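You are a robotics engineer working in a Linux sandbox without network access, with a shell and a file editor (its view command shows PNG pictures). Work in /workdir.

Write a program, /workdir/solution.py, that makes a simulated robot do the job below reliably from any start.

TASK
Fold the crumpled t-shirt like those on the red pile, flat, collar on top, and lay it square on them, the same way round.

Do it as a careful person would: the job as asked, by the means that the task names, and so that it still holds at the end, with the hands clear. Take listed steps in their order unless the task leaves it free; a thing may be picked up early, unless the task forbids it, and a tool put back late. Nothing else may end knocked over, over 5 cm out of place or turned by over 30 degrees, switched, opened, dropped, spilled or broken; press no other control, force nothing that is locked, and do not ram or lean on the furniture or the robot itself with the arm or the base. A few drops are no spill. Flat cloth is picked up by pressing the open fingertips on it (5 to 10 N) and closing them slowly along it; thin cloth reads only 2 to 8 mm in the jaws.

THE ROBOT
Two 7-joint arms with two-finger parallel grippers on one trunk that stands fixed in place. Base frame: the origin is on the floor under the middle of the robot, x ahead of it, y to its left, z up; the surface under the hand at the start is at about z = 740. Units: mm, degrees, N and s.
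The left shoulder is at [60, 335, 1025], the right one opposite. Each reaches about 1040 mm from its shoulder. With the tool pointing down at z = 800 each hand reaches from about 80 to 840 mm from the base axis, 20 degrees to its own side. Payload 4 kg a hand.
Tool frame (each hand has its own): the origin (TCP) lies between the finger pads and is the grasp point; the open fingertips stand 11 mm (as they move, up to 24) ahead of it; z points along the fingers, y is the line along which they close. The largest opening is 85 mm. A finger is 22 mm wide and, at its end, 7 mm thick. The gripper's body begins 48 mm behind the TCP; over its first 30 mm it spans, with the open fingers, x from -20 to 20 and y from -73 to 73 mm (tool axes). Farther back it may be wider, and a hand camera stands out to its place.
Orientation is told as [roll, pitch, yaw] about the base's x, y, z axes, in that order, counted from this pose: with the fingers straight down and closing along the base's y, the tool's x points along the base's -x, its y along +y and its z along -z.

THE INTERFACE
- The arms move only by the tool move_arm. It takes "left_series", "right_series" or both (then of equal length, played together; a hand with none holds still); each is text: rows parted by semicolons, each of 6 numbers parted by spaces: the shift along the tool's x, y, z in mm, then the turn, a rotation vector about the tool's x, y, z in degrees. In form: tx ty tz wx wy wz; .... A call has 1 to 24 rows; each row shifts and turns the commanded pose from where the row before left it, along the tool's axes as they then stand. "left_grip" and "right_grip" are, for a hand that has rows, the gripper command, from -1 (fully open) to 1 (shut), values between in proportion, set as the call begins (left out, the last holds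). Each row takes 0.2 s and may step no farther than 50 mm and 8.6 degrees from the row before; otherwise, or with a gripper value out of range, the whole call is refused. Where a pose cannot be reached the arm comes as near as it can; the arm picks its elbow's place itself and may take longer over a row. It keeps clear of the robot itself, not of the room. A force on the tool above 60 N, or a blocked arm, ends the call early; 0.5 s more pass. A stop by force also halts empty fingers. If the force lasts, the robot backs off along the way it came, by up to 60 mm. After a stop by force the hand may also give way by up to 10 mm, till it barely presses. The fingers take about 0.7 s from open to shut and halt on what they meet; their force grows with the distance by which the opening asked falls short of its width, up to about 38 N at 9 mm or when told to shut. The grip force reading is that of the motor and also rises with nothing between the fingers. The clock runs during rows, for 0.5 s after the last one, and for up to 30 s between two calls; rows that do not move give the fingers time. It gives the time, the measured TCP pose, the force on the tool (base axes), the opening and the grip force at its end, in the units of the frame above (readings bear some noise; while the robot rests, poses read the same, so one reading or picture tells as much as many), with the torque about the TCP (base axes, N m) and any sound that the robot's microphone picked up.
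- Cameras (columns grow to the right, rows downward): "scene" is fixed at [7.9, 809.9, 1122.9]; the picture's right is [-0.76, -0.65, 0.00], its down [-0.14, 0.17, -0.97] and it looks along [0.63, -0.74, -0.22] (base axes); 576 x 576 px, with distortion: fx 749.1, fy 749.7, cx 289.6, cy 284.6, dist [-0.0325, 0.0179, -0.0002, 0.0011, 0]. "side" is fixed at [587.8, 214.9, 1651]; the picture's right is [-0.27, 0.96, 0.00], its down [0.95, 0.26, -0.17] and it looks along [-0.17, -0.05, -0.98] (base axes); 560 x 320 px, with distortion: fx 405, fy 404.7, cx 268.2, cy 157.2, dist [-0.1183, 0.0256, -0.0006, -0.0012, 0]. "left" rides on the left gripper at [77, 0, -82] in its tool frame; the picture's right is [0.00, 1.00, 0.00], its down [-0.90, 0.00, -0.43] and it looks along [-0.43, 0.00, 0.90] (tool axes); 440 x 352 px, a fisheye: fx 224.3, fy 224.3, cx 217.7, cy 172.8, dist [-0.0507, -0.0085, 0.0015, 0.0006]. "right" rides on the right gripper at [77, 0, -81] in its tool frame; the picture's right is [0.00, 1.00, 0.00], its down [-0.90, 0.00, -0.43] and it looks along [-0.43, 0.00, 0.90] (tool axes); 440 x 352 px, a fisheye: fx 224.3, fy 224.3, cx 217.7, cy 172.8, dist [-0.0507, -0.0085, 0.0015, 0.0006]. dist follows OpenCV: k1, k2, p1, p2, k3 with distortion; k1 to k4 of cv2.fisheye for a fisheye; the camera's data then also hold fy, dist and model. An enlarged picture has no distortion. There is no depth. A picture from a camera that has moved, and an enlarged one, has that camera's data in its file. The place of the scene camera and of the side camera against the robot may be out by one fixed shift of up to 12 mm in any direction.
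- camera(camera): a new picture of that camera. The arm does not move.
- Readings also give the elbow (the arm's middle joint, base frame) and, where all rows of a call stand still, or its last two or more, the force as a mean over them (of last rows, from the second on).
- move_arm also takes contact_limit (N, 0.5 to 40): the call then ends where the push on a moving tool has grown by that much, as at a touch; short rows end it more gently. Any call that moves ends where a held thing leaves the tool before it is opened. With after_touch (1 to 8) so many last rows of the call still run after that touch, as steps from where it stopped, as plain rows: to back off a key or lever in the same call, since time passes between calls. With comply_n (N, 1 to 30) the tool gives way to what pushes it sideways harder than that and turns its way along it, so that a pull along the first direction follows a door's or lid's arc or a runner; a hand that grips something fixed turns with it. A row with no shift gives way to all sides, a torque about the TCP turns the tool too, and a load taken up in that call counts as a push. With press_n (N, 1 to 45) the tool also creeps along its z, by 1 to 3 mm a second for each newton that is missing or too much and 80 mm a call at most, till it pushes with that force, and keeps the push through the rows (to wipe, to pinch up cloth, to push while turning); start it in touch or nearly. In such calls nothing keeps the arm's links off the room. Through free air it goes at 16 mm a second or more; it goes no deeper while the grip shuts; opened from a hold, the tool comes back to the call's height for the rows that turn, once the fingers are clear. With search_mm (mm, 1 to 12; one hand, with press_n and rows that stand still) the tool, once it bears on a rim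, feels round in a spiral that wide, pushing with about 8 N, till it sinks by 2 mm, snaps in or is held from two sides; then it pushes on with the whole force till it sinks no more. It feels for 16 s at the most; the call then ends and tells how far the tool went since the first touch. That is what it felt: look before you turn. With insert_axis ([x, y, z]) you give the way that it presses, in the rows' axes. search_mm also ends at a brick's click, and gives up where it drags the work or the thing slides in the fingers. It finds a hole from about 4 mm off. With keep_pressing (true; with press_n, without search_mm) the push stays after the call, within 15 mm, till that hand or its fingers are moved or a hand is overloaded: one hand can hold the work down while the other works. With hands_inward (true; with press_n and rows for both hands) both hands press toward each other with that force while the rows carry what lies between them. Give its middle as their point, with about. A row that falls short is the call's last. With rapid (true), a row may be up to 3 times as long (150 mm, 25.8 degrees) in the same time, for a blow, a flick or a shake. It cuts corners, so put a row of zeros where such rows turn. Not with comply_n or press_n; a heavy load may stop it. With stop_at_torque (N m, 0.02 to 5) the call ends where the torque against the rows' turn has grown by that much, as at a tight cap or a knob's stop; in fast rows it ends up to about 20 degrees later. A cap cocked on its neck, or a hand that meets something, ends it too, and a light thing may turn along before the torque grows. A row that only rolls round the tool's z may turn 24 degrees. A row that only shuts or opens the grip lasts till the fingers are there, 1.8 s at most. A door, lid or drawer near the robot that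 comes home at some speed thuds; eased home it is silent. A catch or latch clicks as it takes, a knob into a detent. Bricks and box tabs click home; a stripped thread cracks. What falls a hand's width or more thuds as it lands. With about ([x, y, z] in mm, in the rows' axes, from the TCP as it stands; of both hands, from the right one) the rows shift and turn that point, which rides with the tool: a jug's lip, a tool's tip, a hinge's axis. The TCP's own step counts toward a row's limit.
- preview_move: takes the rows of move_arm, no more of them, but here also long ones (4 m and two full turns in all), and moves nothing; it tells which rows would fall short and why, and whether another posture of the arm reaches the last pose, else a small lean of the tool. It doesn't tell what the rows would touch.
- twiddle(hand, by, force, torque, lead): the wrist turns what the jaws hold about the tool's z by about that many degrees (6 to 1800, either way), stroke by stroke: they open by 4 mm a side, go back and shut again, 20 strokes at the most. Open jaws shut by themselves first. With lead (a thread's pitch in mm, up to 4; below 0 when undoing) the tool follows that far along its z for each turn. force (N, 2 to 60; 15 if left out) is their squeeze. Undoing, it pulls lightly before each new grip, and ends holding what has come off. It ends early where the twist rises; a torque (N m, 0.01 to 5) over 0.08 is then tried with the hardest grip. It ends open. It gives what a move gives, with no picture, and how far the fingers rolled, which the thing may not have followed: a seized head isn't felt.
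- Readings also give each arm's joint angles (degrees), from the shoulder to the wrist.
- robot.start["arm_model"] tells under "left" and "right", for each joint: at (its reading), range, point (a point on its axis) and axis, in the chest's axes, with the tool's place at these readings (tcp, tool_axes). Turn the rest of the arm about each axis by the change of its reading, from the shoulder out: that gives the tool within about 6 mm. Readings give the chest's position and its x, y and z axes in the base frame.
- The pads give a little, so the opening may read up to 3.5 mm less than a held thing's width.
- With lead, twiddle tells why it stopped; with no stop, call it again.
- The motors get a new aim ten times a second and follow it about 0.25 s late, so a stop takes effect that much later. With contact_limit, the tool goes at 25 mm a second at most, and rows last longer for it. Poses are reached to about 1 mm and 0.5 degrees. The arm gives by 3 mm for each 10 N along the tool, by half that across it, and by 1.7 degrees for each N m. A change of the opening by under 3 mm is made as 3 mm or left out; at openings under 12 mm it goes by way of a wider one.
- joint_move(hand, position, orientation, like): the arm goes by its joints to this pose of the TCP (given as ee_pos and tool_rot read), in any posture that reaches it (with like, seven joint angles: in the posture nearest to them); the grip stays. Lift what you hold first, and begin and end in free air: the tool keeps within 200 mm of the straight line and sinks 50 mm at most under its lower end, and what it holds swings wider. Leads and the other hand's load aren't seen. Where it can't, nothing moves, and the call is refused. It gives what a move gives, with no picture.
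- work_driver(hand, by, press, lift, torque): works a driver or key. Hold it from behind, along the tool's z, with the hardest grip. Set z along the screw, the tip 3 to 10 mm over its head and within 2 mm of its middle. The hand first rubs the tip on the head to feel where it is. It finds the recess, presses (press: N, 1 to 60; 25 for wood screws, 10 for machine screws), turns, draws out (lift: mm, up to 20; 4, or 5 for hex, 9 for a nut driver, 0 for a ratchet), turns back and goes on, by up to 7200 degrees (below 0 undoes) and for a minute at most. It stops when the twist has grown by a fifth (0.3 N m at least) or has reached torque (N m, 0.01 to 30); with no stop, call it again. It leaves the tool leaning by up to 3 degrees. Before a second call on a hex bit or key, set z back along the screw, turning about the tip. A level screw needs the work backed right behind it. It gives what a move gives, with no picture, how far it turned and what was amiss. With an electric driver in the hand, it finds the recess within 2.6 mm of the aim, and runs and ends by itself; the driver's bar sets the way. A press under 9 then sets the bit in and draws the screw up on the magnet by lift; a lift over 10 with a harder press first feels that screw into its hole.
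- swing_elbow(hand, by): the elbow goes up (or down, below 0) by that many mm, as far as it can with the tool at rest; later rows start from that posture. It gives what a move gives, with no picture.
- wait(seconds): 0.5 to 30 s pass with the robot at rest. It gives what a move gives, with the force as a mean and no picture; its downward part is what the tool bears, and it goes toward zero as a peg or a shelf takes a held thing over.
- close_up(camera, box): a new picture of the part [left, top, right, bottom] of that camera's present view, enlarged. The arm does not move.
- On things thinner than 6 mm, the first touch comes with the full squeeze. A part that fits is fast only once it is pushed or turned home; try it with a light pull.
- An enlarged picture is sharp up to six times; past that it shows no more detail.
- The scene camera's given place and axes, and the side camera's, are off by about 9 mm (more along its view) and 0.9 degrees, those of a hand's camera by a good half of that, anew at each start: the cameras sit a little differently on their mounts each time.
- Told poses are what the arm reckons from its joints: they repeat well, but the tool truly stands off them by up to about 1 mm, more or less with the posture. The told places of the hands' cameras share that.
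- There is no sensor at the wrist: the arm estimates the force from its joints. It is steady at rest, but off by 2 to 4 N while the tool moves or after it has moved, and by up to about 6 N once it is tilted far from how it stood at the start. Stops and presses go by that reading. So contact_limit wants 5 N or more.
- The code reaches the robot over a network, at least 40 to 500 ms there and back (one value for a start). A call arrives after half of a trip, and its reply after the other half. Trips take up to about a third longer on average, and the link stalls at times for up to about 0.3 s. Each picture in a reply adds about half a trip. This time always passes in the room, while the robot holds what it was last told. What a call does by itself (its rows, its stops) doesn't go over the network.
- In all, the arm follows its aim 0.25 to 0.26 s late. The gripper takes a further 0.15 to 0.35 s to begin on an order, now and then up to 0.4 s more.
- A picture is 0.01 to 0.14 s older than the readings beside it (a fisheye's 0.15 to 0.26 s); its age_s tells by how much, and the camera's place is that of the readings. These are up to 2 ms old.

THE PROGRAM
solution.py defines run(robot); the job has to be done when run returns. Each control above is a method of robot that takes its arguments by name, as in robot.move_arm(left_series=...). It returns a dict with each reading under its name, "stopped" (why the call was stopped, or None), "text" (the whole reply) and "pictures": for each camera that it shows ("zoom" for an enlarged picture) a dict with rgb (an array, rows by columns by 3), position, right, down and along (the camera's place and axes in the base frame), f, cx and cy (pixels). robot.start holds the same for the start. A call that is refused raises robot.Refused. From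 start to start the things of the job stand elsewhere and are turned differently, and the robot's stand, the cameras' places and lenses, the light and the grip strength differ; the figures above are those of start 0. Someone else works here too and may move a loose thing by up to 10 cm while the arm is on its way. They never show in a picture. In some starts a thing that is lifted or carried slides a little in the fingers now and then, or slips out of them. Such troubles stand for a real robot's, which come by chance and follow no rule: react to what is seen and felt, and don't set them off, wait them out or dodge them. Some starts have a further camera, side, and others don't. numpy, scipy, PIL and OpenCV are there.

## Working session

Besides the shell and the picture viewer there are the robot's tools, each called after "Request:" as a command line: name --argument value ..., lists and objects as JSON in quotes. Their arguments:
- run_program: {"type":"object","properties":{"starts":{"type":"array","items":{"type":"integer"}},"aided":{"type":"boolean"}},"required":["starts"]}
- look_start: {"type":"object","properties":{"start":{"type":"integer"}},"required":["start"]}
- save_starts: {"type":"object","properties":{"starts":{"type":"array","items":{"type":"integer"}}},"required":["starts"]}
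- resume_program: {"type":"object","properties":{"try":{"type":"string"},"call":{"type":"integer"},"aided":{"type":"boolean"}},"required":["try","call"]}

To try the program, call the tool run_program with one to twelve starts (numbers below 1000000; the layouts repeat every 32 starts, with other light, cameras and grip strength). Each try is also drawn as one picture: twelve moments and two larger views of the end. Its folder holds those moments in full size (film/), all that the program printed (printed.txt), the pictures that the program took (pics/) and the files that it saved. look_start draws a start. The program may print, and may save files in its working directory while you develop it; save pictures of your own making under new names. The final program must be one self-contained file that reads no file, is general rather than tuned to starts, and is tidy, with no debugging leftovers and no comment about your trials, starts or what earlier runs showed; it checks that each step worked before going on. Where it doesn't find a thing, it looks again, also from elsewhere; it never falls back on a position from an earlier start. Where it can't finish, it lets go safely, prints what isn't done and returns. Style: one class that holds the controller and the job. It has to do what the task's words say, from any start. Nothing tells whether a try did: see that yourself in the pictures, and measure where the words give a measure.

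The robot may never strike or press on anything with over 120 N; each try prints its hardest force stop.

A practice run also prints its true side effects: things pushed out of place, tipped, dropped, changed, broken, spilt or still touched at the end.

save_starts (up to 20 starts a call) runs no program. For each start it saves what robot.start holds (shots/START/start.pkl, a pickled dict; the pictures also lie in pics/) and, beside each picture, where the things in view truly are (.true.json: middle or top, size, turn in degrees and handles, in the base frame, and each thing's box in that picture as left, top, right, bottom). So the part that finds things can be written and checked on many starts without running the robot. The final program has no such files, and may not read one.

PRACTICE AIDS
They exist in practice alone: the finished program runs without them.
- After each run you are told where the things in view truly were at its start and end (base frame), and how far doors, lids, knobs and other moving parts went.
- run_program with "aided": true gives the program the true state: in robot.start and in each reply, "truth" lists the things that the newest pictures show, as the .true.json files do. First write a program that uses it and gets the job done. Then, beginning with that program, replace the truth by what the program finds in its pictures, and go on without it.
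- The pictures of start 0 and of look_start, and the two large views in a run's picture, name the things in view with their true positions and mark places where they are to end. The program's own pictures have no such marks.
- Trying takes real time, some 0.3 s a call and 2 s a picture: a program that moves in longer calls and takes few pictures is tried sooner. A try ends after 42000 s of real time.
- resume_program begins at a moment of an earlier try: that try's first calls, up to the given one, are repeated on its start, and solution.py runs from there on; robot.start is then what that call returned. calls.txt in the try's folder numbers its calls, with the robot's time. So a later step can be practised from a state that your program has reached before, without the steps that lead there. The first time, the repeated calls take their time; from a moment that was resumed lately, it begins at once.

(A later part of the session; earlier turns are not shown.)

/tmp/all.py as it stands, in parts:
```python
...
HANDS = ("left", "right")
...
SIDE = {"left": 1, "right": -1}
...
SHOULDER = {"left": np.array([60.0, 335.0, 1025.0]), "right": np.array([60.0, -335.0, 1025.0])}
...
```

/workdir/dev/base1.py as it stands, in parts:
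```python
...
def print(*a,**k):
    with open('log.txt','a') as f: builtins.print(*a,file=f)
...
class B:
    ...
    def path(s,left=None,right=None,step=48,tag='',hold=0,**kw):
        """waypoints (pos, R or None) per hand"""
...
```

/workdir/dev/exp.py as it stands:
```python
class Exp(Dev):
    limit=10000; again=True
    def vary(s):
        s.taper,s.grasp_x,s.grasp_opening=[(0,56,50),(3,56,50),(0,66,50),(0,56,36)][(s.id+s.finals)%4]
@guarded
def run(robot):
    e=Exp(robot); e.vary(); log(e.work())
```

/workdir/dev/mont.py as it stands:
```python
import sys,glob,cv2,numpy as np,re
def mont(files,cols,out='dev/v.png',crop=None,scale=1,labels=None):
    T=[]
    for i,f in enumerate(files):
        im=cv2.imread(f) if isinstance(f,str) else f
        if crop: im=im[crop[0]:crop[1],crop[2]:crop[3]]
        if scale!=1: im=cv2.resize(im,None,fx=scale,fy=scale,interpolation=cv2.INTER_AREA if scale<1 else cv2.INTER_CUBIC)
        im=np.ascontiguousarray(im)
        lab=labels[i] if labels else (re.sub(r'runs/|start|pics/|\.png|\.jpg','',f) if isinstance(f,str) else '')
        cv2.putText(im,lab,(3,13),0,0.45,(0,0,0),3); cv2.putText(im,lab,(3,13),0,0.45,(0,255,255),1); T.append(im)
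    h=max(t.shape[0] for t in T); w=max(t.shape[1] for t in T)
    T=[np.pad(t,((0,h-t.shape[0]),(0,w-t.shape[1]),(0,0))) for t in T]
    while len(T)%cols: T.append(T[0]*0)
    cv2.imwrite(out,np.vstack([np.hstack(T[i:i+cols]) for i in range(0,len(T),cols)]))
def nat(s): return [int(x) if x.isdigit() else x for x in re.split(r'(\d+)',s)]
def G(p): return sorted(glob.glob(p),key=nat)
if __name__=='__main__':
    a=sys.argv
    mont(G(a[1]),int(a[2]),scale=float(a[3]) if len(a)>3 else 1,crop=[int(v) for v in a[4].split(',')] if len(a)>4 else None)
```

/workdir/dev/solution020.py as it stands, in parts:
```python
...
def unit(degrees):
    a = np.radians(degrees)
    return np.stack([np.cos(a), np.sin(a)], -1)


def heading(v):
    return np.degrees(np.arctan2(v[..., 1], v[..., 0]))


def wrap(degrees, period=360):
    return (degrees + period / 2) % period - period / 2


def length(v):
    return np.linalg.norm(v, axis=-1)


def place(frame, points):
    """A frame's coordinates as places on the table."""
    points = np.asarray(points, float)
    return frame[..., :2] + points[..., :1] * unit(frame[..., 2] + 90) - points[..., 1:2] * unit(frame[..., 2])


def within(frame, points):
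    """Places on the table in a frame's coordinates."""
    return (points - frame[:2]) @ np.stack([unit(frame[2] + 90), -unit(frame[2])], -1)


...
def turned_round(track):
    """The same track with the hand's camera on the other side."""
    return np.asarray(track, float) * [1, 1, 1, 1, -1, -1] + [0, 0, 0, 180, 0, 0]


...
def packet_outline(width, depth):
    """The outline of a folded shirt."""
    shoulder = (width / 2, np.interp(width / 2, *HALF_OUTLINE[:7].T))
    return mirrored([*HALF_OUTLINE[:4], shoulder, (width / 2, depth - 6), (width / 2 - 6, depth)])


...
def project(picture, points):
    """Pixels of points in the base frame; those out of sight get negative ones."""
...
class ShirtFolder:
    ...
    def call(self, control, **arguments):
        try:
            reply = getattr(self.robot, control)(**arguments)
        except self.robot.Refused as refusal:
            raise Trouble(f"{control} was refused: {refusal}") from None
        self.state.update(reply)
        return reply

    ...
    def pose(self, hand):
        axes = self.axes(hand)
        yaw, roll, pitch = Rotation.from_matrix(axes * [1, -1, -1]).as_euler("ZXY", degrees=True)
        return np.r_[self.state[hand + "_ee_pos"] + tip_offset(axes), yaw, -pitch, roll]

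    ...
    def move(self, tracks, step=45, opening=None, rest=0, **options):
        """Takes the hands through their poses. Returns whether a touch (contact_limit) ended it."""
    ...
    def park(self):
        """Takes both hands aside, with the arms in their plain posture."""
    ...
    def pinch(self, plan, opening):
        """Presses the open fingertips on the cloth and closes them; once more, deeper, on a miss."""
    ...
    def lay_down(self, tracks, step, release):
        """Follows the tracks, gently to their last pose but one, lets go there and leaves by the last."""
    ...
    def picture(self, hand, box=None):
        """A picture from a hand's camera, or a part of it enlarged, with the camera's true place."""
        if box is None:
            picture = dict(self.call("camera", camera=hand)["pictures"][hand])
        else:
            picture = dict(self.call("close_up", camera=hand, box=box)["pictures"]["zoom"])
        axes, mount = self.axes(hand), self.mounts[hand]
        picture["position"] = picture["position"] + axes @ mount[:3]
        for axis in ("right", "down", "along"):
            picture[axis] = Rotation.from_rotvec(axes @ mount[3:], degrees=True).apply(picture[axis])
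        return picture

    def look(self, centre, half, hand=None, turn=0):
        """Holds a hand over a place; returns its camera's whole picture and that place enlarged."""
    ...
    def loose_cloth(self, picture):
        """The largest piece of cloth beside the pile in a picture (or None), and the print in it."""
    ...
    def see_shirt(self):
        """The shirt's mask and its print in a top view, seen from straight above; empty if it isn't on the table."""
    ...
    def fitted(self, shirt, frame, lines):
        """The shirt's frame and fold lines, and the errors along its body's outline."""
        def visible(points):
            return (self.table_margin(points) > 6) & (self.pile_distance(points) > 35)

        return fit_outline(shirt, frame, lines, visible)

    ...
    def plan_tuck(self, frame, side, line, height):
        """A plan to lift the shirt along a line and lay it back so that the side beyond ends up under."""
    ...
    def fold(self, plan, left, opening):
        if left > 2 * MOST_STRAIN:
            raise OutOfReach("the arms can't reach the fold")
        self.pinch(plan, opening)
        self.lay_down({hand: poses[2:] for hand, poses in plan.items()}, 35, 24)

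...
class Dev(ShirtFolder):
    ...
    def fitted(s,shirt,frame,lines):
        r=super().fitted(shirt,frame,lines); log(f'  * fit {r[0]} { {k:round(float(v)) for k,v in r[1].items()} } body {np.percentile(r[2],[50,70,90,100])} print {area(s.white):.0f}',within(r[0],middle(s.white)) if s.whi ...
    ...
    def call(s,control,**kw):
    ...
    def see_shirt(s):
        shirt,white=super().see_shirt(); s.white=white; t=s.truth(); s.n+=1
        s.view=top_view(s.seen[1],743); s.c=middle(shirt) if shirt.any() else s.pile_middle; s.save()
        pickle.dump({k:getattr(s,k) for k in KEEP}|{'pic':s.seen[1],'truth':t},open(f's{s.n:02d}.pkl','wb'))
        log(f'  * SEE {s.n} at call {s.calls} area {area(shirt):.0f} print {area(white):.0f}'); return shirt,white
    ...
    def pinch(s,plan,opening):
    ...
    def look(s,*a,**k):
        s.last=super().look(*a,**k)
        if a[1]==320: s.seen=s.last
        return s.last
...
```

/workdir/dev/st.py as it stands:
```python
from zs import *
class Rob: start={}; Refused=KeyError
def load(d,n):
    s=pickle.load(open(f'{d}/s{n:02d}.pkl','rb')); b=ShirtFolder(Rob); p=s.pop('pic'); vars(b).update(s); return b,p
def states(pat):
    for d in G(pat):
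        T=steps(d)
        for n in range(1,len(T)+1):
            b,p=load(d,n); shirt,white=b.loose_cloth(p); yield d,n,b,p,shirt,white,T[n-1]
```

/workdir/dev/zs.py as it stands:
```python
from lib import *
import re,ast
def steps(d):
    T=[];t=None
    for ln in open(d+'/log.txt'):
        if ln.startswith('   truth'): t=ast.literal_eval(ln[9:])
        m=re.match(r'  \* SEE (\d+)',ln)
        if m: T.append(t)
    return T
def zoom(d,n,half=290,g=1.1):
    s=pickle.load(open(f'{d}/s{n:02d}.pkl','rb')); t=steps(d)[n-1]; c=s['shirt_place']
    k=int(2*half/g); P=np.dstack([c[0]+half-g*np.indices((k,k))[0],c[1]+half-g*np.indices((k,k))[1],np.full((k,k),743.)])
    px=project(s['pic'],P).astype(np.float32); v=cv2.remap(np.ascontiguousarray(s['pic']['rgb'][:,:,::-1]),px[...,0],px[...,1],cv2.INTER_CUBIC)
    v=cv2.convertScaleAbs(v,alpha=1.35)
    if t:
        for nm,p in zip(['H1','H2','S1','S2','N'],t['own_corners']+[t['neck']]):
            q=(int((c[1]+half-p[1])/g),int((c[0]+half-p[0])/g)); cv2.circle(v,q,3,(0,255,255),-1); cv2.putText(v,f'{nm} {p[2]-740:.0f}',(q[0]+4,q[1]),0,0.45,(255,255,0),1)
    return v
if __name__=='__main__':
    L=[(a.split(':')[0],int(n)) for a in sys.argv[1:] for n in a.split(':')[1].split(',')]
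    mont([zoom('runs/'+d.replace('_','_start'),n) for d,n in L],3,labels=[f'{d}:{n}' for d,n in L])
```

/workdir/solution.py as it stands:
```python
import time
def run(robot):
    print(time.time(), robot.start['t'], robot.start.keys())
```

```bash
cd /workdir && for d in runs/019_* runs/020_*; do awk -v d=$d '/\* fit/{f=$0} /\* SEE/{s=$0} /^\[/{t=$1 $2} /OP half/{print d, t, s, f}' $d/log.txt | cut -c6-200; done; cat dev/lib.py | head -40; cat dev/fake.py | head -70
```

```text
020_start15 [3051]   * SEE 10 at call 170 area 68888 print 4396   * fit [747.9 428.6  19.3] {-1: -193, 1: 95} body [1.9 2.5 7.1 7.1] print 4396 [  2.9 123.8]
020_start15 [7954]   * SEE 25 at call 408 area 67932 print 4232   * fit [740.  417.8  19.5] {-1: 62, 1: 94} body [ 1.2  1.8  4.5 10.7] print 4232 [  9.9 118.7]
020_start16 [2570]   * SEE 9 at call 151 area 67692 print 4336   * fit [777.7 175.7  18. ] {-1: 73, 1: 83} body [ 1.7  3.   8.3 23.9] print 4336 [ -2.8 120.3]
020_start16 [4878]   * SEE 16 at call 258 area 69324 print 4120   * fit [703.1 172.2  48.7] {-1: 76, 1: 85} body [1.6 2.6 4.9 5.8] print 4120 [  1.9 120.6]
020_start16 [7548]   * SEE 25 at call 403 area 68228 print 4584   * fit [723.8 -12.1   1.1] {-1: 79, 1: 79} body [1.2 1.8 2.7 4.6] print 4584 [ -2.6 121.5]
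020_start18 [2312]   * SEE 9 at call 149 area 70064 print 3924   * fit [702.7 409.5  32.4] {-1: 89, 1: 74} body [ 2.7  4.8 10.7 14.7] print 3924 [ -1.6 122. ]
020_start18 [6164]   * SEE 22 at call 338 area 68968 print 4012   * fit [675.  557.2  52.3] {-1: 87, 1: 75} body [1.9 2.8 5.2 6.3] print 4012 [ -0.4 120.9]
020_start18 [8831]   * SEE 32 at call 491 area 73312 print 3924   * fit [690.  361.4  23.1] {-1: 97, 1: 78} body [ 1.3  2.   7.  19.3] print 3924 [ -1.4 126.2]
020_start19 [5897]   * SEE 19 at call 314 area 66436 print 4404   * fit [663.9 144.7  23.4] {-1: 77, 1: 77} body [1.6 3.5 6.  9.8] print 4404 [ -6.1 120.9]
020_start20 [6632]   * SEE 23 at call 345 area 66592 print 4520   * fit [904.4 206.3  14.1] {-1: 74, 1: 81} body [1.3 1.9 3.9 6.8] print 4520 [ -0.8 118.3]
020_start21 [3570]   * SEE 12 at call 202 area 67568 print 4068   * fit [ 751.8 -260.6  -18. ] {1: 86, -1: 71} body [2.2 2.8 3.9 7. ] print 4068 [  9.5 117.9]
020_start21 [6144]   * SEE 22 at call 354 area 66548 print 4428   * fit [ 751.2 -251.7  -19.2] {1: 66, -1: 91} body [1.9 2.9 4.  5.6] print 4428 [ -5.6 118.9]
020_start22 [3729]   * SEE 13 at call 215 area 68460 print 4248   * fit [773.5 -53.5 -11.3] {-1: 76, 1: 84} body [1.1 1.9 3.5 8.2] print 4248 [ -6.6 119.9]
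020_start22 [7212]   * SEE 25 at call 398 area 70188 print 4380   * fit [687.5  44.3  11. ] {-1: 77, 1: 88} body [1.1 1.7 2.5 3.6] print 4380 [  3.3 120. ]
020_start23 [5483]   * SEE 18 at call 291 area 65284 print 4196   * fit [763.2 -33.6   3.4] {-1: 65, 1: 90} body [0.9 1.6 3.  5.1] print 4196 [  7.9 118.7]
020_start23 [9364]   * SEE 34 at call 536 area 63208 print 3740   * fit [813.9  80.8   9.8] {-1: 63, 1: 85} body [ 1.3  2.7  7.5 13.2] print 3740 [ 10.6 120.9]
import sys,glob,json,pickle,time
sys.path.insert(0,'/workdir/dev')
from mont import mont,G
open('/tmp/all.py','w').write(''.join(open(f).read() for f in sorted(glob.glob('/workdir/dev/src/*.py')))); exec(compile(open('/tmp/all.py').read(),'/tmp/all.py','exec'))
def pic(f):
    p=json.load(open(f[:-4]+'.json')); p['rgb']=cv2.imread(f)[:,:,::-1].copy(); return p
def crop(v,c,h=160):
    c=to_cells(c).astype(int)+300
    return np.ascontiguousarray(np.pad(v,((300,300),(300,300),(0,0)))[c[0]-h:c[0]+h,c[1]-h:c[1]+h])
def draw(v,pts,col=(0,255,0),closed=True):
    cv2.polylines(v,[np.round(to_cells(pts)[:,::-1]*8).astype(np.int32)],closed,col,1,cv2.LINE_AA,3)
def dot(v,p,col=(0,255,0),r=3): cv2.circle(v,tuple(int(x) for x in to_cells(p)[::-1]),r,col,-1)
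from st import *
class FakeRobot:
    class Refused(Exception): pass
    def __init__(s):
        s.p={'left':np.array([430,620,1044.]),'right':np.array([430,-620,1044.])}; s.a={h:np.diag([-1.,1,-1]) for h in HANDS}; s.w={h:85. for h in HANDS}; s.start=s.read(); s.rows=0
    def read(s):
        r={'t':0,'stopped':None,'text':''}
        for h in HANDS:
            r[h+'_ee_pos']=s.p[h].copy(); r[h+'_tool_rot']=Rotation.from_matrix(s.a[h]*[-1,1,-1]).as_euler('xyz',degrees=True); r[h+'_width']=s.w[h]; r[h+'_ft_force']=np.zeros(3)
            r[h+'_joint angles']=[-SIDE[h]*heading(s.p[h][:2]-SHOULDER[h][:2])]+[0]*6
        return r
    def move_arm(s,**k):
        for h in HANDS:
            if h+'_series' in k:
                R=np.array([[float(v) for v in r.split()] for r in k[h+'_series'].split(';')]); m=3 if k.get('rapid') else 1
                assert len(R)<=24 and length(R[:,:3]).max()<=50*m and length(R[:,3:]).max()<=8.6*m,R
                for r in R: s.p[h]=s.p[h]+s.a[h]@r[:3]; s.a[h]=s.a[h]@Rotation.from_rotvec(r[3:],degrees=True).as_matrix()
                if h+'_grip' in k: s.w[h]=max(3,(1-k[h+'_grip'])*42.5)
        return s.read()
    def preview_move(s,**k): return {'text':''}
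    def wait(s,**k): return s.read()
    def joint_move(s,hand,position,orientation,like):
        s.p[hand]=np.array(position); s.a[hand]=Rotation.from_euler('xyz',orientation,degrees=True).as_matrix()*[-1,1,-1]; return s.read()
class Done(BaseException): pass
class Off(ShirtFolder):
    def setup(s,d,n):
        st=pickle.load(open(f'{d}/s{n:02d}.pkl','rb')); s.pic=st.pop('pic'); vars(s).update(st); s.seen=0; s.res=[]; s.ops=[]; return s
    def see_shirt(s):
        s.seen+=1
        if s.seen>1: raise Done
        return s.loose_cloth(s.pic)
    def pinch(s,plan,opening):
        s.ops.append(([('hem' if f.f_locals['by_hem'] else 'shoulders') if f.f_code.co_name=='lay_flat' else f.f_code.co_name for f,_ in traceback.walk_stack(sys._getframe()) if f.f_code.co_name in('take_back','draw_out','spread','lay_flat','turn_over','fold')][-1],plan)); super().pinch(plan,opening)
    def best_plan(s,t,g):
        r=super().best_plan(t,g); s.res.append(f"{r[1]:.0f}/{r[2]:.1f}"); return r
    def recover(s,t): print('   trouble',t); return super().recover(t)
if __name__=='__main__':
    for d in G(sys.argv[1]):
        for n in range(1,len(G(d+'/s*.pkl'))+1):
            b=Off(FakeRobot()).setup(d,n); t0=time.time()
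            if b.loose_cloth(b.pic)[0] is None or area(b.loose_cloth(b.pic)[0])<25000: continue
            if n>1 and b.held is None: b.held=b.shirt_place+np.array([[150,200],[150,-200]])
            try: r=b.open_out()
            except Done: r=None
            op,plan=b.ops[-1] if b.ops else ('FLAT',{})
            print(d[5:],n,op,r if r is not None else b.last_lay,*b.res[-5:],f'{time.time()-t0:.1f}s',[int(wrap(p[1,3]-heading(plan['left'][1,:2]-plan['right'][1,:2]),180)) for p in plan.values()] if op in('hem','shoulders') else '')
```

```bash
cd /workdir && grep -E "\* " runs/020_start16/log.txt | sed -n 1,32p | cut -c1-170; sed -n 183,205p runs/020_start16/log.txt | cut -c1-330; cat dev/mk.sh; cat dev/st.py | head
```

```text
  * SEE 1 at call 32 area 34352 print 0
  * OP draw_out [ 488. -115.  -80.]
  * PILE True [ 599. -455.  -80.] was None
  * PILE False [ 610. -443.  -82.] was None
  * SEE 2 at call 47 area 58940 print 0
  * OP spread [748. -70.   0.]
  * SEE 3 at call 65 area 54584 print 0
  * OP spread [728. 170. -10.]
  * SEE 4 at call 80 area 82792 print 0
  * OP spread [728. -55.  10.]
  * SEE 5 at call 95 area 102968 print 0
  * fit [859.3 -29.4  11.5] {} body [  4.1  30.9 114.  124.7] print 0 
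  * OP hem [ 308.   50. -180.]
  * SEE 6 at call 110 area 132040 print 4152
  * fit [726.9  41.1  -0.8] {} body [ 2.5  7.8 12.5 14.9] print 4152 [ -1.1 135.3]
  * fit [726.8  42.7  -0.5] {} body [ 2.6  7.7 12.8 14.7] print 4152 [ -2.  135.3]
  * OP shoulders [708. 155.  20.]
  * SEE 7 at call 125 area 140832 print 3952
  * fit [780.1 178.7  17.4] {} body [ 1.6  3.3  9.6 12.1] print 3952 [ -1.7 130.7]
  * fit [780.2 178.8  17.4] {} body [ 1.5  3.2  9.7 12.2] print 3952 [ -1.8 130.8]
  * OP tuck [708. 155.  20.]
  * SEE 8 at call 138 area 107612 print 4096
  * fit [786.2 149.1  17.4] {-1: 79} body [ 1.1  1.7  3.3 14.3] print 4096 [ -0.5 121.9]
  * OP tuck [708. 155.  20.]
  * SEE 9 at call 151 area 67692 print 4336
  * fit [777.7 175.7  18. ] {-1: 73, 1: 83} body [ 1.7  3.   8.3 23.9] print 4336 [ -2.8 120.3]
  * OP half [708. 155.  20.]
  * FINAL 1 {'ize is off': 1.13, 'es are off': 1.04, 'the middle': 0.32, 'lies askew': 0.28, 'sticks out': 1.07} pile [ 707.4 -434.5   10. ] [178.3 219.5] 776 par 0 56 50
  * SEE 11 at call 186 area 0 print 0
  * OP take_back [468. 110.  80.]
  * SEE 12 at call 200 area 48732 print 0
  * OP spread [728.  35. -10.]
[ 2570] #152 t=392.3 look>look>travel 6r  L[429,581,1020,30,0,0] F[0.0,2.1,0.8] w85.1 q[-9,21,38,84,-13,79,17] R[555,-444,1180,-12,18,0] F[0.2,2.4,-0.1] w85.1 q[-12,13,2,64,-1,84,2]
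      plan ['left', 'right'] 87.0 2.4
      plan ['right', 'left'] 1189.8 13.7
  * OP half [708. 155.  20.]
[ 2575] #155 t=396.4 pinch>park>travel 2r  L[430,580,1020,30,0,0] F[0.1,1.6,2.1] w85.1 q[-8,21,38,84,-13,79,17] R[428,-622,1021,-30,0,0] F[-0.6,0.4,1.5] w85.1 q[-31,22,12,79,-5,79,13]
[ 2577] #156 t=400.3 pinch>pinch>travel 6r  L[545,165,829,-33,3,4] F[1.4,1.1,1.7] w50.4 q[29,36,13,94,-6,46,19] R[582,57,826,-88,-11,-4] F[-0.1,0.6,1.5] w49.9 q[34,54,9,57,-20,68,-110]
[ 2579] #158 t=402.9 fold>pinch>pinch 2r  L[545,163,793,-47,5,2] F[1.9,0.8,1.9] w50.4 q[22,39,5,97,-7,39,35] R[579,57,790,-88,-14,-2] F[-0.8,-1.0,1.9] w49.9 q[33,54,7,66,-23,57,-105]
[ 2596] #159 t=405.9 pinch>pinch>touch_down 6r  L[545,164,741,-47,5,2] F[1.0,1.4,5.8] w50.4 q[21,44,4,99,-7,32,35] R[579,58,740,-88,-14,-2] F[0.9,1.0,5.4] w49.9 q[33,58,6,68,-24,51,-103]
[ 2718] #160 t=411.8 pinch>pinch>grip 1r  L[546,163,744,-47,5,2] F[0.1,1.2,9.8] w6.4 q[21,44,4,99,-7,32,36] R[580,59,743,-88,-15,-2] F[0.9,1.1,7.9] w6.4 q[32,58,6,67,-24,52,-103]
[ 2817] #161 t=417.7 fold>lay_down 24r  L[737,-269,1024,-60,48,14] F[2.8,2.1,1.1] w6.4 q[38,54,-3,41,-7,36,31] R[759,-378,1030,-88,12,18] F[-2.0,4.0,0.3] w6.0 q[9,43,21,47,-5,73,-85]
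[ 2887] #162 t=421.7 fold>lay_down 13r  L[563,-403,834,-76,21,56] F[3.1,2.7,0.2] w6.0 q[80,82,42,27,15,51,-2] R[581,-514,833,-74,-4,52] F[0.5,3.3,2.1] w5.3 q[-82,61,-58,116,-36,2,16]
[ 2984] #163 t=426.0 fold>lay_down 2r  L[495,-416,787,-85,13,63] F[4.1,1.8,2.7] w6.0 q[87,89,47,26,20,55,-9] R[517,-525,788,-79,-7,56] F[1.4,3.0,3.2] w5.3 q[-96,75,-62,124,-27,-6,22]
[ 3015] #164 t=427.7 fold>lay_down>grip 1r  L[495,-415,787,-84,13,64] F[4.1,2.9,1.9] w23.9 q[87,89,47,26,20,55,-9] R[516,-525,787,-79,-7,56] F[1.0,2.2,4.2] w24.4 q[-96,76,-62,124,-27,-6,22]
[ 3034] #165 t=429.2 fold>lay_down 3r  L[472,-419,840,-86,13,47] F[0.9,3.2,0.9] w23.9 q[84,76,35,30,12,56,6] R[492,-530,842,-76,-6,68] F[2.0,0.9,1.6] w23.9 q[-108,82,-66,125,-21,5,27]
[ 3044] #166 t=433.3 look>look>travel 12r  L[428,581,1018,30,0,0] F[0.3,1.4,0.1] w85.1 q[5,27,63,85,-24,82,28] R[556,-444,1179,-12,18,0] F[0.1,1.2,1.5] w85.1 q[-44,19,-48,63,18,86,-12]
   truth {'centre': [592.0, -460.0, 795.0], 'corners': [[483.0, -403.0, 792.0], [518.0, -554.0, 787.0], [705.0, -535.0, 794.0], [681.0, -366.0, 787.0]], 'top_z': 824.0, 'own_corners': [[691.0, -419.0, 783.0], [694.0, -549.0, 770.0], [684.0, -452.0, 784.0], [633.0, -482.0, 797.0]], 'lies_open': 0.28, 'neck': [681.0, -400.0, 793.0
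  * FINAL 1 {'ize is off': 1.13, 'es are off': 1.04, 'the middle': 0.32, 'lies askew': 0.28, 'sticks out': 1.07} pile [ 707.4 -434.5   10. ] [178.3 219.5] 776 par 0 56 50
[ 3048] #169 t=437.2 inspect>travel 8r  L[431,579,1020,30,0,0] F[0.2,2.4,0.6] w85.1 q[5,27,62,85,-24,82,28] R[511,-668,900,-112,-42,0] F[1.3,0.3,1.9] w85.1 q[-67,61,-32,49,-10,93,-66]
[ 3050] #172 t=440.2 inspect 4r  R[511,-668,1051,-112,-42,0] F[2.0,0.1,0.7] w85.1 q[-62,57,-32,27,-14,114,-76]
[ 3051] #173 t=441.4 inspect>park>travel 6r  L[431,580,1020,30,0,0] F[0.4,2.8,0.6] w85.1 q[5,27,62,85,-24,82,28] R[501,-661,1048,-103,-36,1] F[-0.8,0.3,3.1] w85.1 q[-60,58,-38,24,-2,118,-70]
      ! right hand out of reach, approached as far as the arm can: row 1 (row 1: joint 6 at its end (1 is at the shoulder); short by 3.0 mm and 4.0 degrees)
[ 3055] #174 t=446.5 inspect>park>unwind 0r  R[430,-620,1020,-30,0,0] F[0.2,0.9,0.4] w85.1 q[-36,22,4,78,-2,79,10]
[ 3056] #175 t=448.5 look>look>travel 4r  L[430,580,1020,30,0,0] F[0.6,1.4,1.2] w85.1 q[5,27,62,85,-24,82,28] R[549,-648,1180,-33,22,0] F[-0.5,1.0,1.1] w85.1 q[-30,22,4,54,-2,83,2]
cd /workdir; cat dev/src/*.py ${1:-dev/exp.py} > solution.py; python3 -m py_compile solution.py; date
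from zs import *
class Rob: start={}; Refused=KeyError
def load(d,n):
    s=pickle.load(open(f'{d}/s{n:02d}.pkl','rb')); b=ShirtFolder(Rob); p=s.pop('pic'); vars(b).update(s); return b,p
def states(pat):
    for d in G(pat):
        T=steps(d)
        for n in range(1,len(T)+1):
            b,p=load(d,n); shirt,white=b.loose_cloth(p); yield d,n,b,p,shirt,white,T[n-1]
```

```bash
cd /workdir && cat > dev/labbase.py <<'EOF'
class Lab(Dev):
    limit=1e9
    def restore(s,d,n):
        st=pickle.load(open(f'/workdir/runs/{d}/s{n:02d}.pkl','rb')); s.pic=st.pop('pic'); st.pop('truth'); vars(s).update(st); s.n=n; s.tiles=[]
        s.shirt,s.white=s.loose_cloth(s.pic); return s
    def snap(s,name,frame,at=None,half=190,hands=True):
        if at is None: at=(s.pose('left')[:3]+s.pose('right')[:3])/2; at[2]=max(at[2]-110,760)
        w=s.call('camera',camera='scene')['pictures']['scene']; t=s.state.get('truth'); t=t['things'] if isinstance(t,dict) else t
        for x in t or []:
            if 'lies_open' in x: log('  * SNAP',name,*[f"{nm}{np.r_[within(frame,np.array(p[:2])),p[2]-TABLE].round().astype(int).tolist()}" for nm,p in zip('HHSSN',x['own_corners']+[x['neck']])],'top',x['top_z']-TABLE,'w',s.state['left_width'],s.state['right_width'])
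        c=project(w,np.array([at]))[0]; r=half*w['f']/length(at-w['position']); b=np.clip(np.r_[c-r,c+r],0,576)
        ims=[s.call('close_up',camera='scene',box=[int(v) for v in b])['pictures']['zoom']['rgb'] if min(b[2]-b[0],b[3]-b[1])>30 else w['rgb']]
        if hands: ims+=[s.picture(h)['rgb'] for h in HANDS]
        for k,im in enumerate(ims):
            v=cv2.resize(np.ascontiguousarray(im[:,:,::-1]),(400,360),interpolation=cv2.INTER_AREA); cv2.putText(v,name+' '+('scene','L','R')[k],(4,16),0,0.55,(0,255,255),2); s.tiles.append(v)
        s.flush()
    def flush(s,cols=4):
        T=s.tiles+[0*s.tiles[0]]*(-len(s.tiles)%cols); cv2.imwrite('lab.png',np.vstack([np.hstack(T[i:i+cols]) for i in range(0,len(T),cols)]))
    def top(s,name,frame,h=755,depth=220,mid=110):
        p=s.look(place(frame,(0,mid)),1.1*mid+90)[1]; g=(mid+50)/180; I=np.indices((360,400)); P=place(frame,np.dstack([(200-I[1])*g,mid+(I[0]-180)*g]))
        px=project(p,np.dstack([P,np.full((360,400),h)])).astype(np.float32); v=cv2.convertScaleAbs(cv2.remap(np.ascontiguousarray(p['rgb'][:,:,::-1]),px[...,0],px[...,1],cv2.INTER_CUBIC),alpha=1.3)
        px=lambda o:np.c_[200-o[:,0]/g,180+(o[:,1]-mid)/g].round().astype(np.int32)
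        cv2.polylines(v,[px(packet_outline(178,depth))],True,(0,255,0),1,cv2.LINE_AA); t=s.state.get('truth'); t=t['things'] if isinstance(t,dict) else t
        for x in t or []:
            if 'lies_open' in x:
                log('  * TOP',name,*[f"{nm}{np.r_[within(frame,np.array(p[:2])),p[2]-TABLE].round().astype(int).tolist()}" for nm,p in zip('HHSSN',x['own_corners']+[x['neck']])],'top',x['top_z']-TABLE)
                for nm,p in zip('HHSSN',x['own_corners']+[x['neck']]):
                    q=tuple(int(k) for k in px(within(frame,np.array([p[:2]])))[0]); cv2.circle(v,q,2,(0,255,255),-1); cv2.putText(v,nm,(q[0]+4,q[1]),0,0.4,(255,255,0),1)
        cv2.putText(v,name,(4,16),0,0.55,(0,255,255),2); s.tiles.append(v); s.flush()
    def hf(s):
        a,b=s.pose('left')[:2],s.pose('right')[:2]; return np.r_[(a+b)/2,heading(a-b)-90]
    def tucks(s,frame,cmd=(87,87),heights=(190,165)):
        lines={}; first=min((1,-1),key=lambda side:length(place(frame,(side*150,200))-s.pile_middle))
        for side,height,line in zip((first,-first),heights,cmd):
            s.fold(*s.plan_tuck(frame,side,line,height),30); shirt,white=s.see_shirt()
            frame,lines,errors=s.fitted(shirt,np.r_[place(frame,(side*15,0)),frame[2]],{**lines,side:line+4}); s.top('tuck',frame,748,435,217)
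        return np.r_[place(frame,((lines[1]-lines[-1])/2,0)),frame[2]]
EOF
cat > dev/lab.py <<'EOF'
@guarded
def run(robot):
    s=Lab(robot).restore('020_start16',7); s.taper=0
    frame=s.tucks(np.array([780.1,178.7,17.4]),(88,88)); log('  * STRIP',frame,s.calls)
    s.park(); log('  * PARKED',s.calls)
EOF
cat > dev/mkl.sh <<'EOF'
cd /workdir; cat dev/src/*.py dev/labbase.py dev/lab.py > solution.py; python3 -m py_compile solution.py; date
EOF
sh dev/mkl.sh
```

```text
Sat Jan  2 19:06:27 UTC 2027
```

Request:
resume_program --try "020_start16" --call 125 --aided true

```text
start 16: the program ran to its end; ended at 402 s after 33 calls; force stops 0; side effects: none; picture: runs/023_start16/film.png
truly, at the start (base frame, mm): red kids t-shirt middle [535.0, -185.0, 766.0], its own corners (two of the hem, then the upper outer ends) [[554.0, -185.0, 741.0], [501.0, -144.0, 741.0], [467.0, -119.0, 745.0], [623.0, -229.0, 741.0]], the middle of its top edge [492.0, -78.0, 741.0], 24% lying open; folded kids t-shirt middle [599.0, -455.0, 771.0], turned -80.0 degrees; folded kids t-shirt middle [610.0, -443.0, 750.0], turned -82.0 degrees
truly, at the end (base frame, mm): red kids t-shirt middle [584.0, 118.0, 750.0], its own corners (two of the hem, then the upper outer ends) [[355.0, 88.0, 743.0], [396.0, -22.0, 742.0], [658.0, 184.0, 741.0], [693.0, 138.0, 750.0]], the middle of its top edge [773.0, 185.0, 742.0], 55% lying open; folded kids t-shirt middle [599.0, -455.0, 771.0], turned -80.0 degrees; folded kids t-shirt middle [610.0, -443.0, 750.0], turned -82.0 degrees
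```

```bash
cd /workdir; d=$(ls -d runs/* | tail -1); echo $d; grep -vE "truth|plan" $d/log.txt | cut -c1-260; tail -3 $d/calls.txt; cp $d/lab.png dev/v.png
```

```text
runs/023_start16
  * OP half [0. 0. 0.]
[    4] #126 t=323.0 pinch>park>travel 4r  L[432,579,1021,30,1,0] F[0.4,1.6,0.6] w85.1 q[-24,19,14,84,-5,77,9] R[429,-621,1019,-30,0,0] F[-1.1,1.3,0.9] w85.1 q[-20,23,29,80,-11,79,18]
[    7] #127 t=327.1 pinch>pinch>travel 10r  L[406,-28,829,-145,8,6] F[0.8,1.8,2.9] w29.9 q[18,40,-35,96,18,46,88] R[768,81,831,28,19,5] F[1.3,0.9,2.4] w29.9 q[29,70,5,23,-11,68,2]
[   10] #129 t=329.3 fold>pinch>pinch 3r  L[407,-30,793,-136,20,0] F[-0.2,1.0,2.1] w29.9 q[12,50,-37,90,11,50,90] R[764,82,795,39,18,0] F[-0.3,1.5,2.0] w29.9 q[30,74,5,21,-8,68,13]
[   22] #130 t=333.0 pinch>pinch>touch_down 6r  L[407,-31,741,-136,20,0] F[-1.4,0.1,5.4] w30.4 q[13,55,-36,92,13,44,91] R[764,81,741,39,18,0] F[-0.5,1.7,2.9] w29.9 q[30,76,4,25,-8,61,13]
[   71] #131 t=338.9 pinch>pinch>grip 1r  L[408,-31,742,-136,20,0] F[0.1,0.1,7.0] w2.3 q[12,55,-36,92,13,43,91] R[765,82,741,39,18,0] F[-0.2,1.2,3.7] w2.8 q[30,76,4,26,-8,61,13]
[  124] #132 t=343.9 tucks>fold>lay_down 17r  L[403,-16,759,-157,39,-26] F[-1.3,0.2,1.3] w2.3 q[22,79,-37,40,10,105,102] R[759,97,758,18,15,42] F[1.8,0.9,1.9] w2.3 q[12,80,-17,29,-30,60,12]
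[  152] #133 t=346.4 tucks>fold>lay_down 2r  L[414,-49,746,-159,31,-24] F[-1.5,1.1,1.9] w2.3 q[29,79,-35,35,14,104,104] R[771,62,747,19,16,50] F[1.8,1.9,3.5] w2.3 q[6,86,-21,24,-34,65,18]
[  165] #134 t=348.0 fold>lay_down>grip 1r  L[414,-49,746,-159,31,-24] F[-0.9,1.2,2.3] w24.4 q[29,79,-35,35,14,104,104] R[771,62,749,19,16,50] F[2.0,1.0,4.8] w24.4 q[6,86,-21,24,-34,65,18]
[  172] #135 t=350.0 tucks>fold>lay_down 2r  L[411,-40,809,-165,21,-27] F[-1.2,1.2,2.7] w24.4 q[35,71,-32,38,20,107,105] R[767,73,808,19,16,64] F[2.1,-0.1,2.5] w24.4 q[4,88,-28,23,-40,70,19]
[  175] #136 t=354.3 look>look>travel 10r  L[529,130,1180,-24,18,0] F[1.5,2.8,-0.4] w85.1 q[34,13,16,65,-5,84,4] R[430,-622,1016,-30,0,0] F[-0.4,1.7,1.5] w85.1 q[-33,22,8,79,-4,78,12]
  * PILE True [ 599. -455.  -80.] was None
  * PILE False [ 610. -443.  -82.] was None
  * SEE 8 at call 138 area 112208 print 4112
  * fit [789.2 152.5  15.9] {-1: 97} body [ 1.7  2.9  5.8 10.3] print 4112 [ -3.1 124.3]
[  178] #139 t=358.2 look>look>travel 3r  L[539,112,1181,-25,18,0] F[1.5,1.7,-0.5] w85.1 q[34,16,16,61,-6,86,4] R[431,-620,1020,-30,0,0] F[-0.5,1.3,0.9] w85.1 q[-33,23,8,78,-4,80,11]
  * TOP tuck H[158, 431, 2] H[-58, 430, 2] S[41, 109, 1] S[238, 107, 10] N[2, 11, 2] top 25.0
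  * OP half [0. 0. 0.]
[  183] #142 t=363.1 pinch>park>travel 6r  L[433,578,1021,30,0,0] F[-0.1,1.2,0.7] w85.1 q[-7,22,39,84,-14,79,17] R[429,-621,1020,-30,0,0] F[0.1,1.4,1.0] w85.1 q[-33,22,8,79,-3,79,11]
[  186] #143 t=366.7 pinch>pinch>travel 8r  L[722,228,829,14,-7,0] F[1.4,2.0,0.6] w29.9 q[12,68,25,26,-25,94,-15] R[364,122,831,16,0,0] F[0.9,1.2,0.7] w29.9 q[47,43,-17,81,14,57,-51]
[  187] #145 t=369.2 fold>pinch>pinch 1r  L[722,225,792,11,-8,0] F[1.4,0.5,1.5] w29.9 q[11,74,24,21,-25,96,-14] R[363,123,793,16,0,0] F[-0.1,1.3,2.0] w29.9 q[47,46,-16,83,15,52,-51]
[  196] #146 t=372.2 pinch>pinch>touch_down 6r  L[723,225,741,11,-9,0] F[-0.4,0.9,4.4] w29.9 q[12,76,24,25,-25,89,-13] R[363,124,742,16,1,0] F[-1.1,1.2,5.5] w29.9 q[48,51,-14,85,16,46,-52]
[  264] #147 t=378.1 pinch>pinch>grip 1r  L[724,224,742,11,-9,0] F[0.5,2.8,4.4] w3.7 q[12,76,24,24,-25,90,-13] R[363,125,742,16,1,0] F[0.3,1.5,5.8] w3.9 q[48,51,-14,85,16,46,-53]
[  304] #148 t=383.1 tucks>fold>lay_down 16r  L[727,211,757,16,-6,-30] F[1.6,1.6,0.8] w3.2 q[0,66,11,54,-44,69,10] R[367,107,757,16,1,-26] F[-1.0,1.5,0.3] w3.9 q[62,61,-8,62,24,78,-60]
[  335] #149 t=386.5 tucks>fold>lay_down 1r  L[717,245,746,16,-4,-31] F[1.5,1.4,0.1] w3.2 q[-4,64,10,60,-45,64,16] R[357,142,746,16,1,-27] F[-0.8,1.2,0.8] w3.9 q[65,68,-7,50,23,86,-59]
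[  352] #150 t=388.2 fold>lay_down>grip 1r  L[717,245,747,16,-4,-31] F[2.1,1.4,0.2] w24.4 q[-4,64,9,61,-45,64,17] R[358,142,746,16,1,-27] F[-1.1,1.0,0.8] w23.9 q[65,68,-7,50,23,86,-60]
[  359] #151 t=390.4 tucks>fold>lay_down 3r  L[720,236,809,16,-2,-17] F[2.5,2.3,1.1] w24.4 q[7,58,19,56,-35,70,0] R[360,133,809,16,1,-11] F[-0.6,1.0,1.1] w23.9 q[55,51,-14,70,20,69,-57]
[  362] #152 t=394.5 look>look>travel 10r  L[528,147,1180,-21,18,0] F[1.6,0.4,-0.2] w84.9 q[35,13,20,66,-6,84,5] R[428,-619,1022,-30,0,0] F[-0.1,0.9,0.9] w85.1 q[-30,22,12,79,-5,79,12]
  * SEE 9 at call 154 area 81532 print 4180
  * fit [780.3 191.6  19.5] {-1: 108, 1: 79} body [ 1.5  2.8  9.  22.2] print 4180 [-10.3 120.8]
[  365] #155 t=398.4 look>look>travel 3r  L[534,137,1180,-23,18,0] F[3.1,1.5,1.9] w84.9 q[35,14,19,64,-6,85,5] R[431,-620,1021,-30,0,0] F[0.4,0.5,0.7] w85.1 q[-30,22,12,79,-5,79,12]
  * TOP tuck H[44, 436, 3] H[-73, 434, 2] S[34, 118, 1] S[-21, 100, 10] N[-4, 9, 2] top 34.0
  * STRIP [785.2 177.9  19.5] 157
[  368] #158 t=402.2 park>travel 4r  L[431,580,1019,30,0,0] F[1.3,1.6,2.3] w84.9 q[-5,22,43,84,-16,79,19] R[429,-620,1021,-30,0,0] F[-0.7,0.3,0.6] w85.1 q[-30,23,12,78,-5,80,13]
  * PARKED 158
156 398.8 s camera
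157 399.4 s close_up
158 402.2 s move_arm
```

View /workdir/dev/v.png

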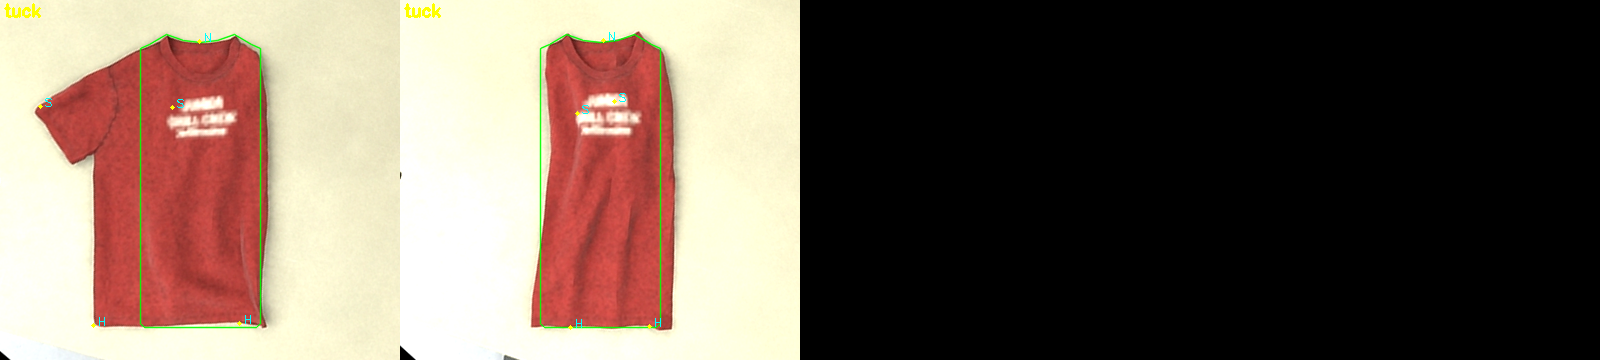

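```bash
cd /workdir && cat > /tmp/p.py <<'EOF'
import sys; sys.path.insert(0,'dev')
from lib import *
s=pickle.load(open('shots/0/start.pkl','rb')); m=s['arm_model']
for h in HANDS:
    j=m[h]; j=j['joints'] if isinstance(j,dict) and 'joints' in j else j
    print(h,[x['range'] for x in j] if isinstance(j,list) else j)
R=[]
for n in range(32):
    T={}
    for f in glob.glob(f'shots/{n}/pics/*.true.json'):
        t=json.load(open(f)); t=t['things'] if isinstance(t,dict) else t
        for x in t:
            if 'yaw' in x and x['centre'][2]>760: T['p']=x
            if 'lies_open' in x: T['s']=x
    if 'p' in T:
        c=np.array(T['p']['centre'][:2]); a=T['p']['yaw']+90; fr=np.r_[c+110*unit(a),a]; far='left' if c[1]<0 else 'right'
        q=place(fr,(SIDE[far]*60,0)); v=q-SHOULDER[far][:2]; R.append((length(v),n,c,a,wrap(heading(v)-a)))
for r in sorted(R,key=lambda r:r[0]): print(int(r[0]),r[1],r[2],int(r[3]),int(r[4]),end=' | ')
EOF
python3 /tmp/p.py
```

```text
left {'at': [3.43, 14.35, 43.55, 82.41, -9.84, 87.13, -140.31], 'range': [[-175.0, 175.0], [-126.0, 126.0], [-175.0, 175.0], [2.0, 145.0], [-175.0, 175.0], [-117.0, 117.0], [-175.0, 175.0]], 'point': [[60.0, 330.0, -128.4], [60.3, 335.4, 0.0], [112.8, 338.6, 203.8], [168.8, 330.6, 406.5], [332.9, 458.8, 395.0], [414.4, 526.2, 389.7], [414.5, 526.1, 222.2]], 'axis': [[0.0, 0.0, -1.0], [0.0598, 0.9982, 0.0], [0.2475, -0.0148, 0.9688], [-0.6229, 0.7634, 0.1708], [0.7683, 0.6381, -0.0501], [-0.6389, 0.7693, 0.0002], [-0.0001, 0.0001, -1.0]], 'slides': [False, False, False, False, False, False, False], 'tcp': [414.5, 526.1, 80.2], 'tool_axes': [[-1.0, -0.0004, 0.0001], [-0.0004, 1.0, 0.0001], [-0.0001, 0.0001, -1.0]]}
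right {'at': [49.74, 24.89, 0.27, 76.11, -0.12, 78.96, 130.56], 'range': [[-175.0, 175.0], [-126.0, 126.0], [-175.0, 175.0], [2.0, 145.0], [-175.0, 175.0], [-117.0, 117.0], [-175.0, 175.0]], 'point': [[60.0, -330.0, -128.4], [64.1, -333.5, 0.0], [126.2, -270.0, 190.8], [178.6, -198.3, 381.7], [306.7, -38.7, 341.9], [374.1, 40.5, 321.7], [374.0, 40.7, 154.2]], 'axis': [[0.0, 0.0, 1.0], [-0.7631, 0.6463, 0.0], [-0.272, -0.3212, -0.9071], [-0.7603, 0.6495, -0.002], [-0.6379, -0.7461, 0.1909], [-0.7601, 0.6498, 0.0], [-0.0004, -0.0005, 1.0]], 'slides': [False, False, False, False, False, False, False], 'tcp': [374.1, 40.7, 12.2], 'tool_axes': [[-1.0, -0.0005, -0.0004], [-0.0005, 1.0, 0.0005], [0.0004, 0.0005, -1.0]]}
519 9 [400.  86.] -27 64 | 525 25 [453. -54.] 36 -67 | 554 18 [419. -75.] 15 -50 | 557 3 [428. -31.] 5 -37 | 594 14 [401. 106.] 2 38 | 604 10 [487.  22.] -5 33 | 630 27 [530. -66.] 21 -50 | 642 26 [489. 186.] -31 70 | 653 15 [471.  64.] 18 17 | 670 21 [542. 136.] -24 57 | 717 0 [595. -15.] -6 -18 | 733 7 [617. 122.] -21 50 | 746 13 [ 406. -319.] 1 -53 | 760 19 [ 511. -313.] 24 -70 | 793 31 [ 516. -302.] 7 -52 | 793 12 [ 471. -324.] 0 -48 | 797 2 [ 640. -241.] 30 -66 | 801 5 [ 599. -186.] -3 -32 | 806 28 [ 613. -219.] 10 -46 | 816 1 [ 396. -361.] -19 -36 | 826 23 [ 504. -396.] 20 -70 | 828 6 [650. -76.] -32 1 | 830 17 [ 651. -277.] 29 -66 | 880 8 [ 520. -338.] -22 -26 | 884 30 [ 621. -324.] 7 -48 | 884 11 [ 544. -444.] 22 -72 | 885 22 [ 471. -364.] -31 -21 | 913 4 [ 530. -348.] -33 -16 | 954 24 [ 754. -232.] -2 -30 | 955 16 [ 599. -455.] 10 -58 | 994 20 [ 732. -260.] -28 -8 | 994 29 [ 696. -333.] -17 -23 | 
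```

```bash
cd /workdir && cat >> dev/labbase.py <<'EOF'
    def two(s,frame,x,path,apart=0):
        t={h:np.array([(*place(frame,(SIDE[h]*x,d)),TABLE+z,frame[2]+90,0,-l) for d,z,l in path],float) for h in HANDS}
        t['right']=turned_round(t['right'])
        for h in HANDS: t[h][:,4]-=apart
        return t
    def go(s,t,a,b=None,**k): return s.move({h:p[a:b or a+1] for h,p in t.items()},**k)
EOF
cat > dev/lab.py <<'EOF'
@guarded
def run(robot):
    s=Lab(robot).restore('020_start16',9); f=np.array([777.7,175.7,18.]); f=np.r_[place(f,(5,0)),f[2]]
    s.top('strip',f,748,435,217)
    t=s.two(f,58,[(224,90,0),(224,-1,0),(120,140,15),(25,198,35),(120,195,30),(220,150,20),(300,50,20),(330,8,35),(354,70,25)],6)
    s.pinch(t,70); s.snap('pinched',f,hands=False)
    s.go(t,2,step=35); s.snap('rise',f,hands=False)
    s.go(t,3,step=35); s.snap('peak',f)
    s.go(t,4,step=35); s.snap('back',f,hands=False)
    s.go(t,5,step=35); s.snap('back2',f,hands=False)
    s.lay_down({h:p[6:] for h,p in t.items()},35,24)
    s.top('packet',np.r_[place(f,(0,110)),f[2]]); s.snap('packet',f,np.r_[place(f,(0,220)),760],hands=False)
    s.park(); log('  * PARKED',s.calls)
EOF
cat > dev/lr.sh <<'EOF'
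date; cd /workdir; d=$(ls -d runs/* | tail -1); echo $d; grep -vE "truth|plan|look>|park>|PILE" $d/log.txt | sed -E 's/ q\[[^]]*\]//g' | cut -c1-${1:-200}; tail -1 $d/calls.txt; cp $d/lab.png dev/v.png
EOF
sh dev/mkl.sh
```

```text
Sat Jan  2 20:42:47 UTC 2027
```

Request:
resume_program --try "020_start16" --call 151 --aided true

```text
start 16: the program ran to its end; ended at 445 s after 35 calls; force stops 0; side effects: none; picture: runs/024_start16/film.png
truly, at the start (base frame, mm): red kids t-shirt middle [535.0, -185.0, 766.0], its own corners (two of the hem, then the upper outer ends) [[554.0, -185.0, 741.0], [501.0, -144.0, 741.0], [467.0, -119.0, 745.0], [623.0, -229.0, 741.0]], the middle of its top edge [492.0, -78.0, 741.0], 24% lying open; folded kids t-shirt middle [599.0, -455.0, 771.0], turned -80.0 degrees; folded kids t-shirt middle [610.0, -443.0, 750.0], turned -82.0 degrees
truly, at the end (base frame, mm): red kids t-shirt middle [530.0, 94.0, 754.0], its own corners (two of the hem, then the upper outer ends) [[611.0, 161.0, 742.0], [625.0, 72.0, 743.0], [585.0, 151.0, 749.0], [582.0, 64.0, 756.0]], the middle of its top edge [634.0, 132.0, 742.0], 26% lying open; folded kids t-shirt middle [599.0, -455.0, 771.0], turned -80.0 degrees; folded kids t-shirt middle [610.0, -443.0, 750.0], turned -82.0 degrees
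```

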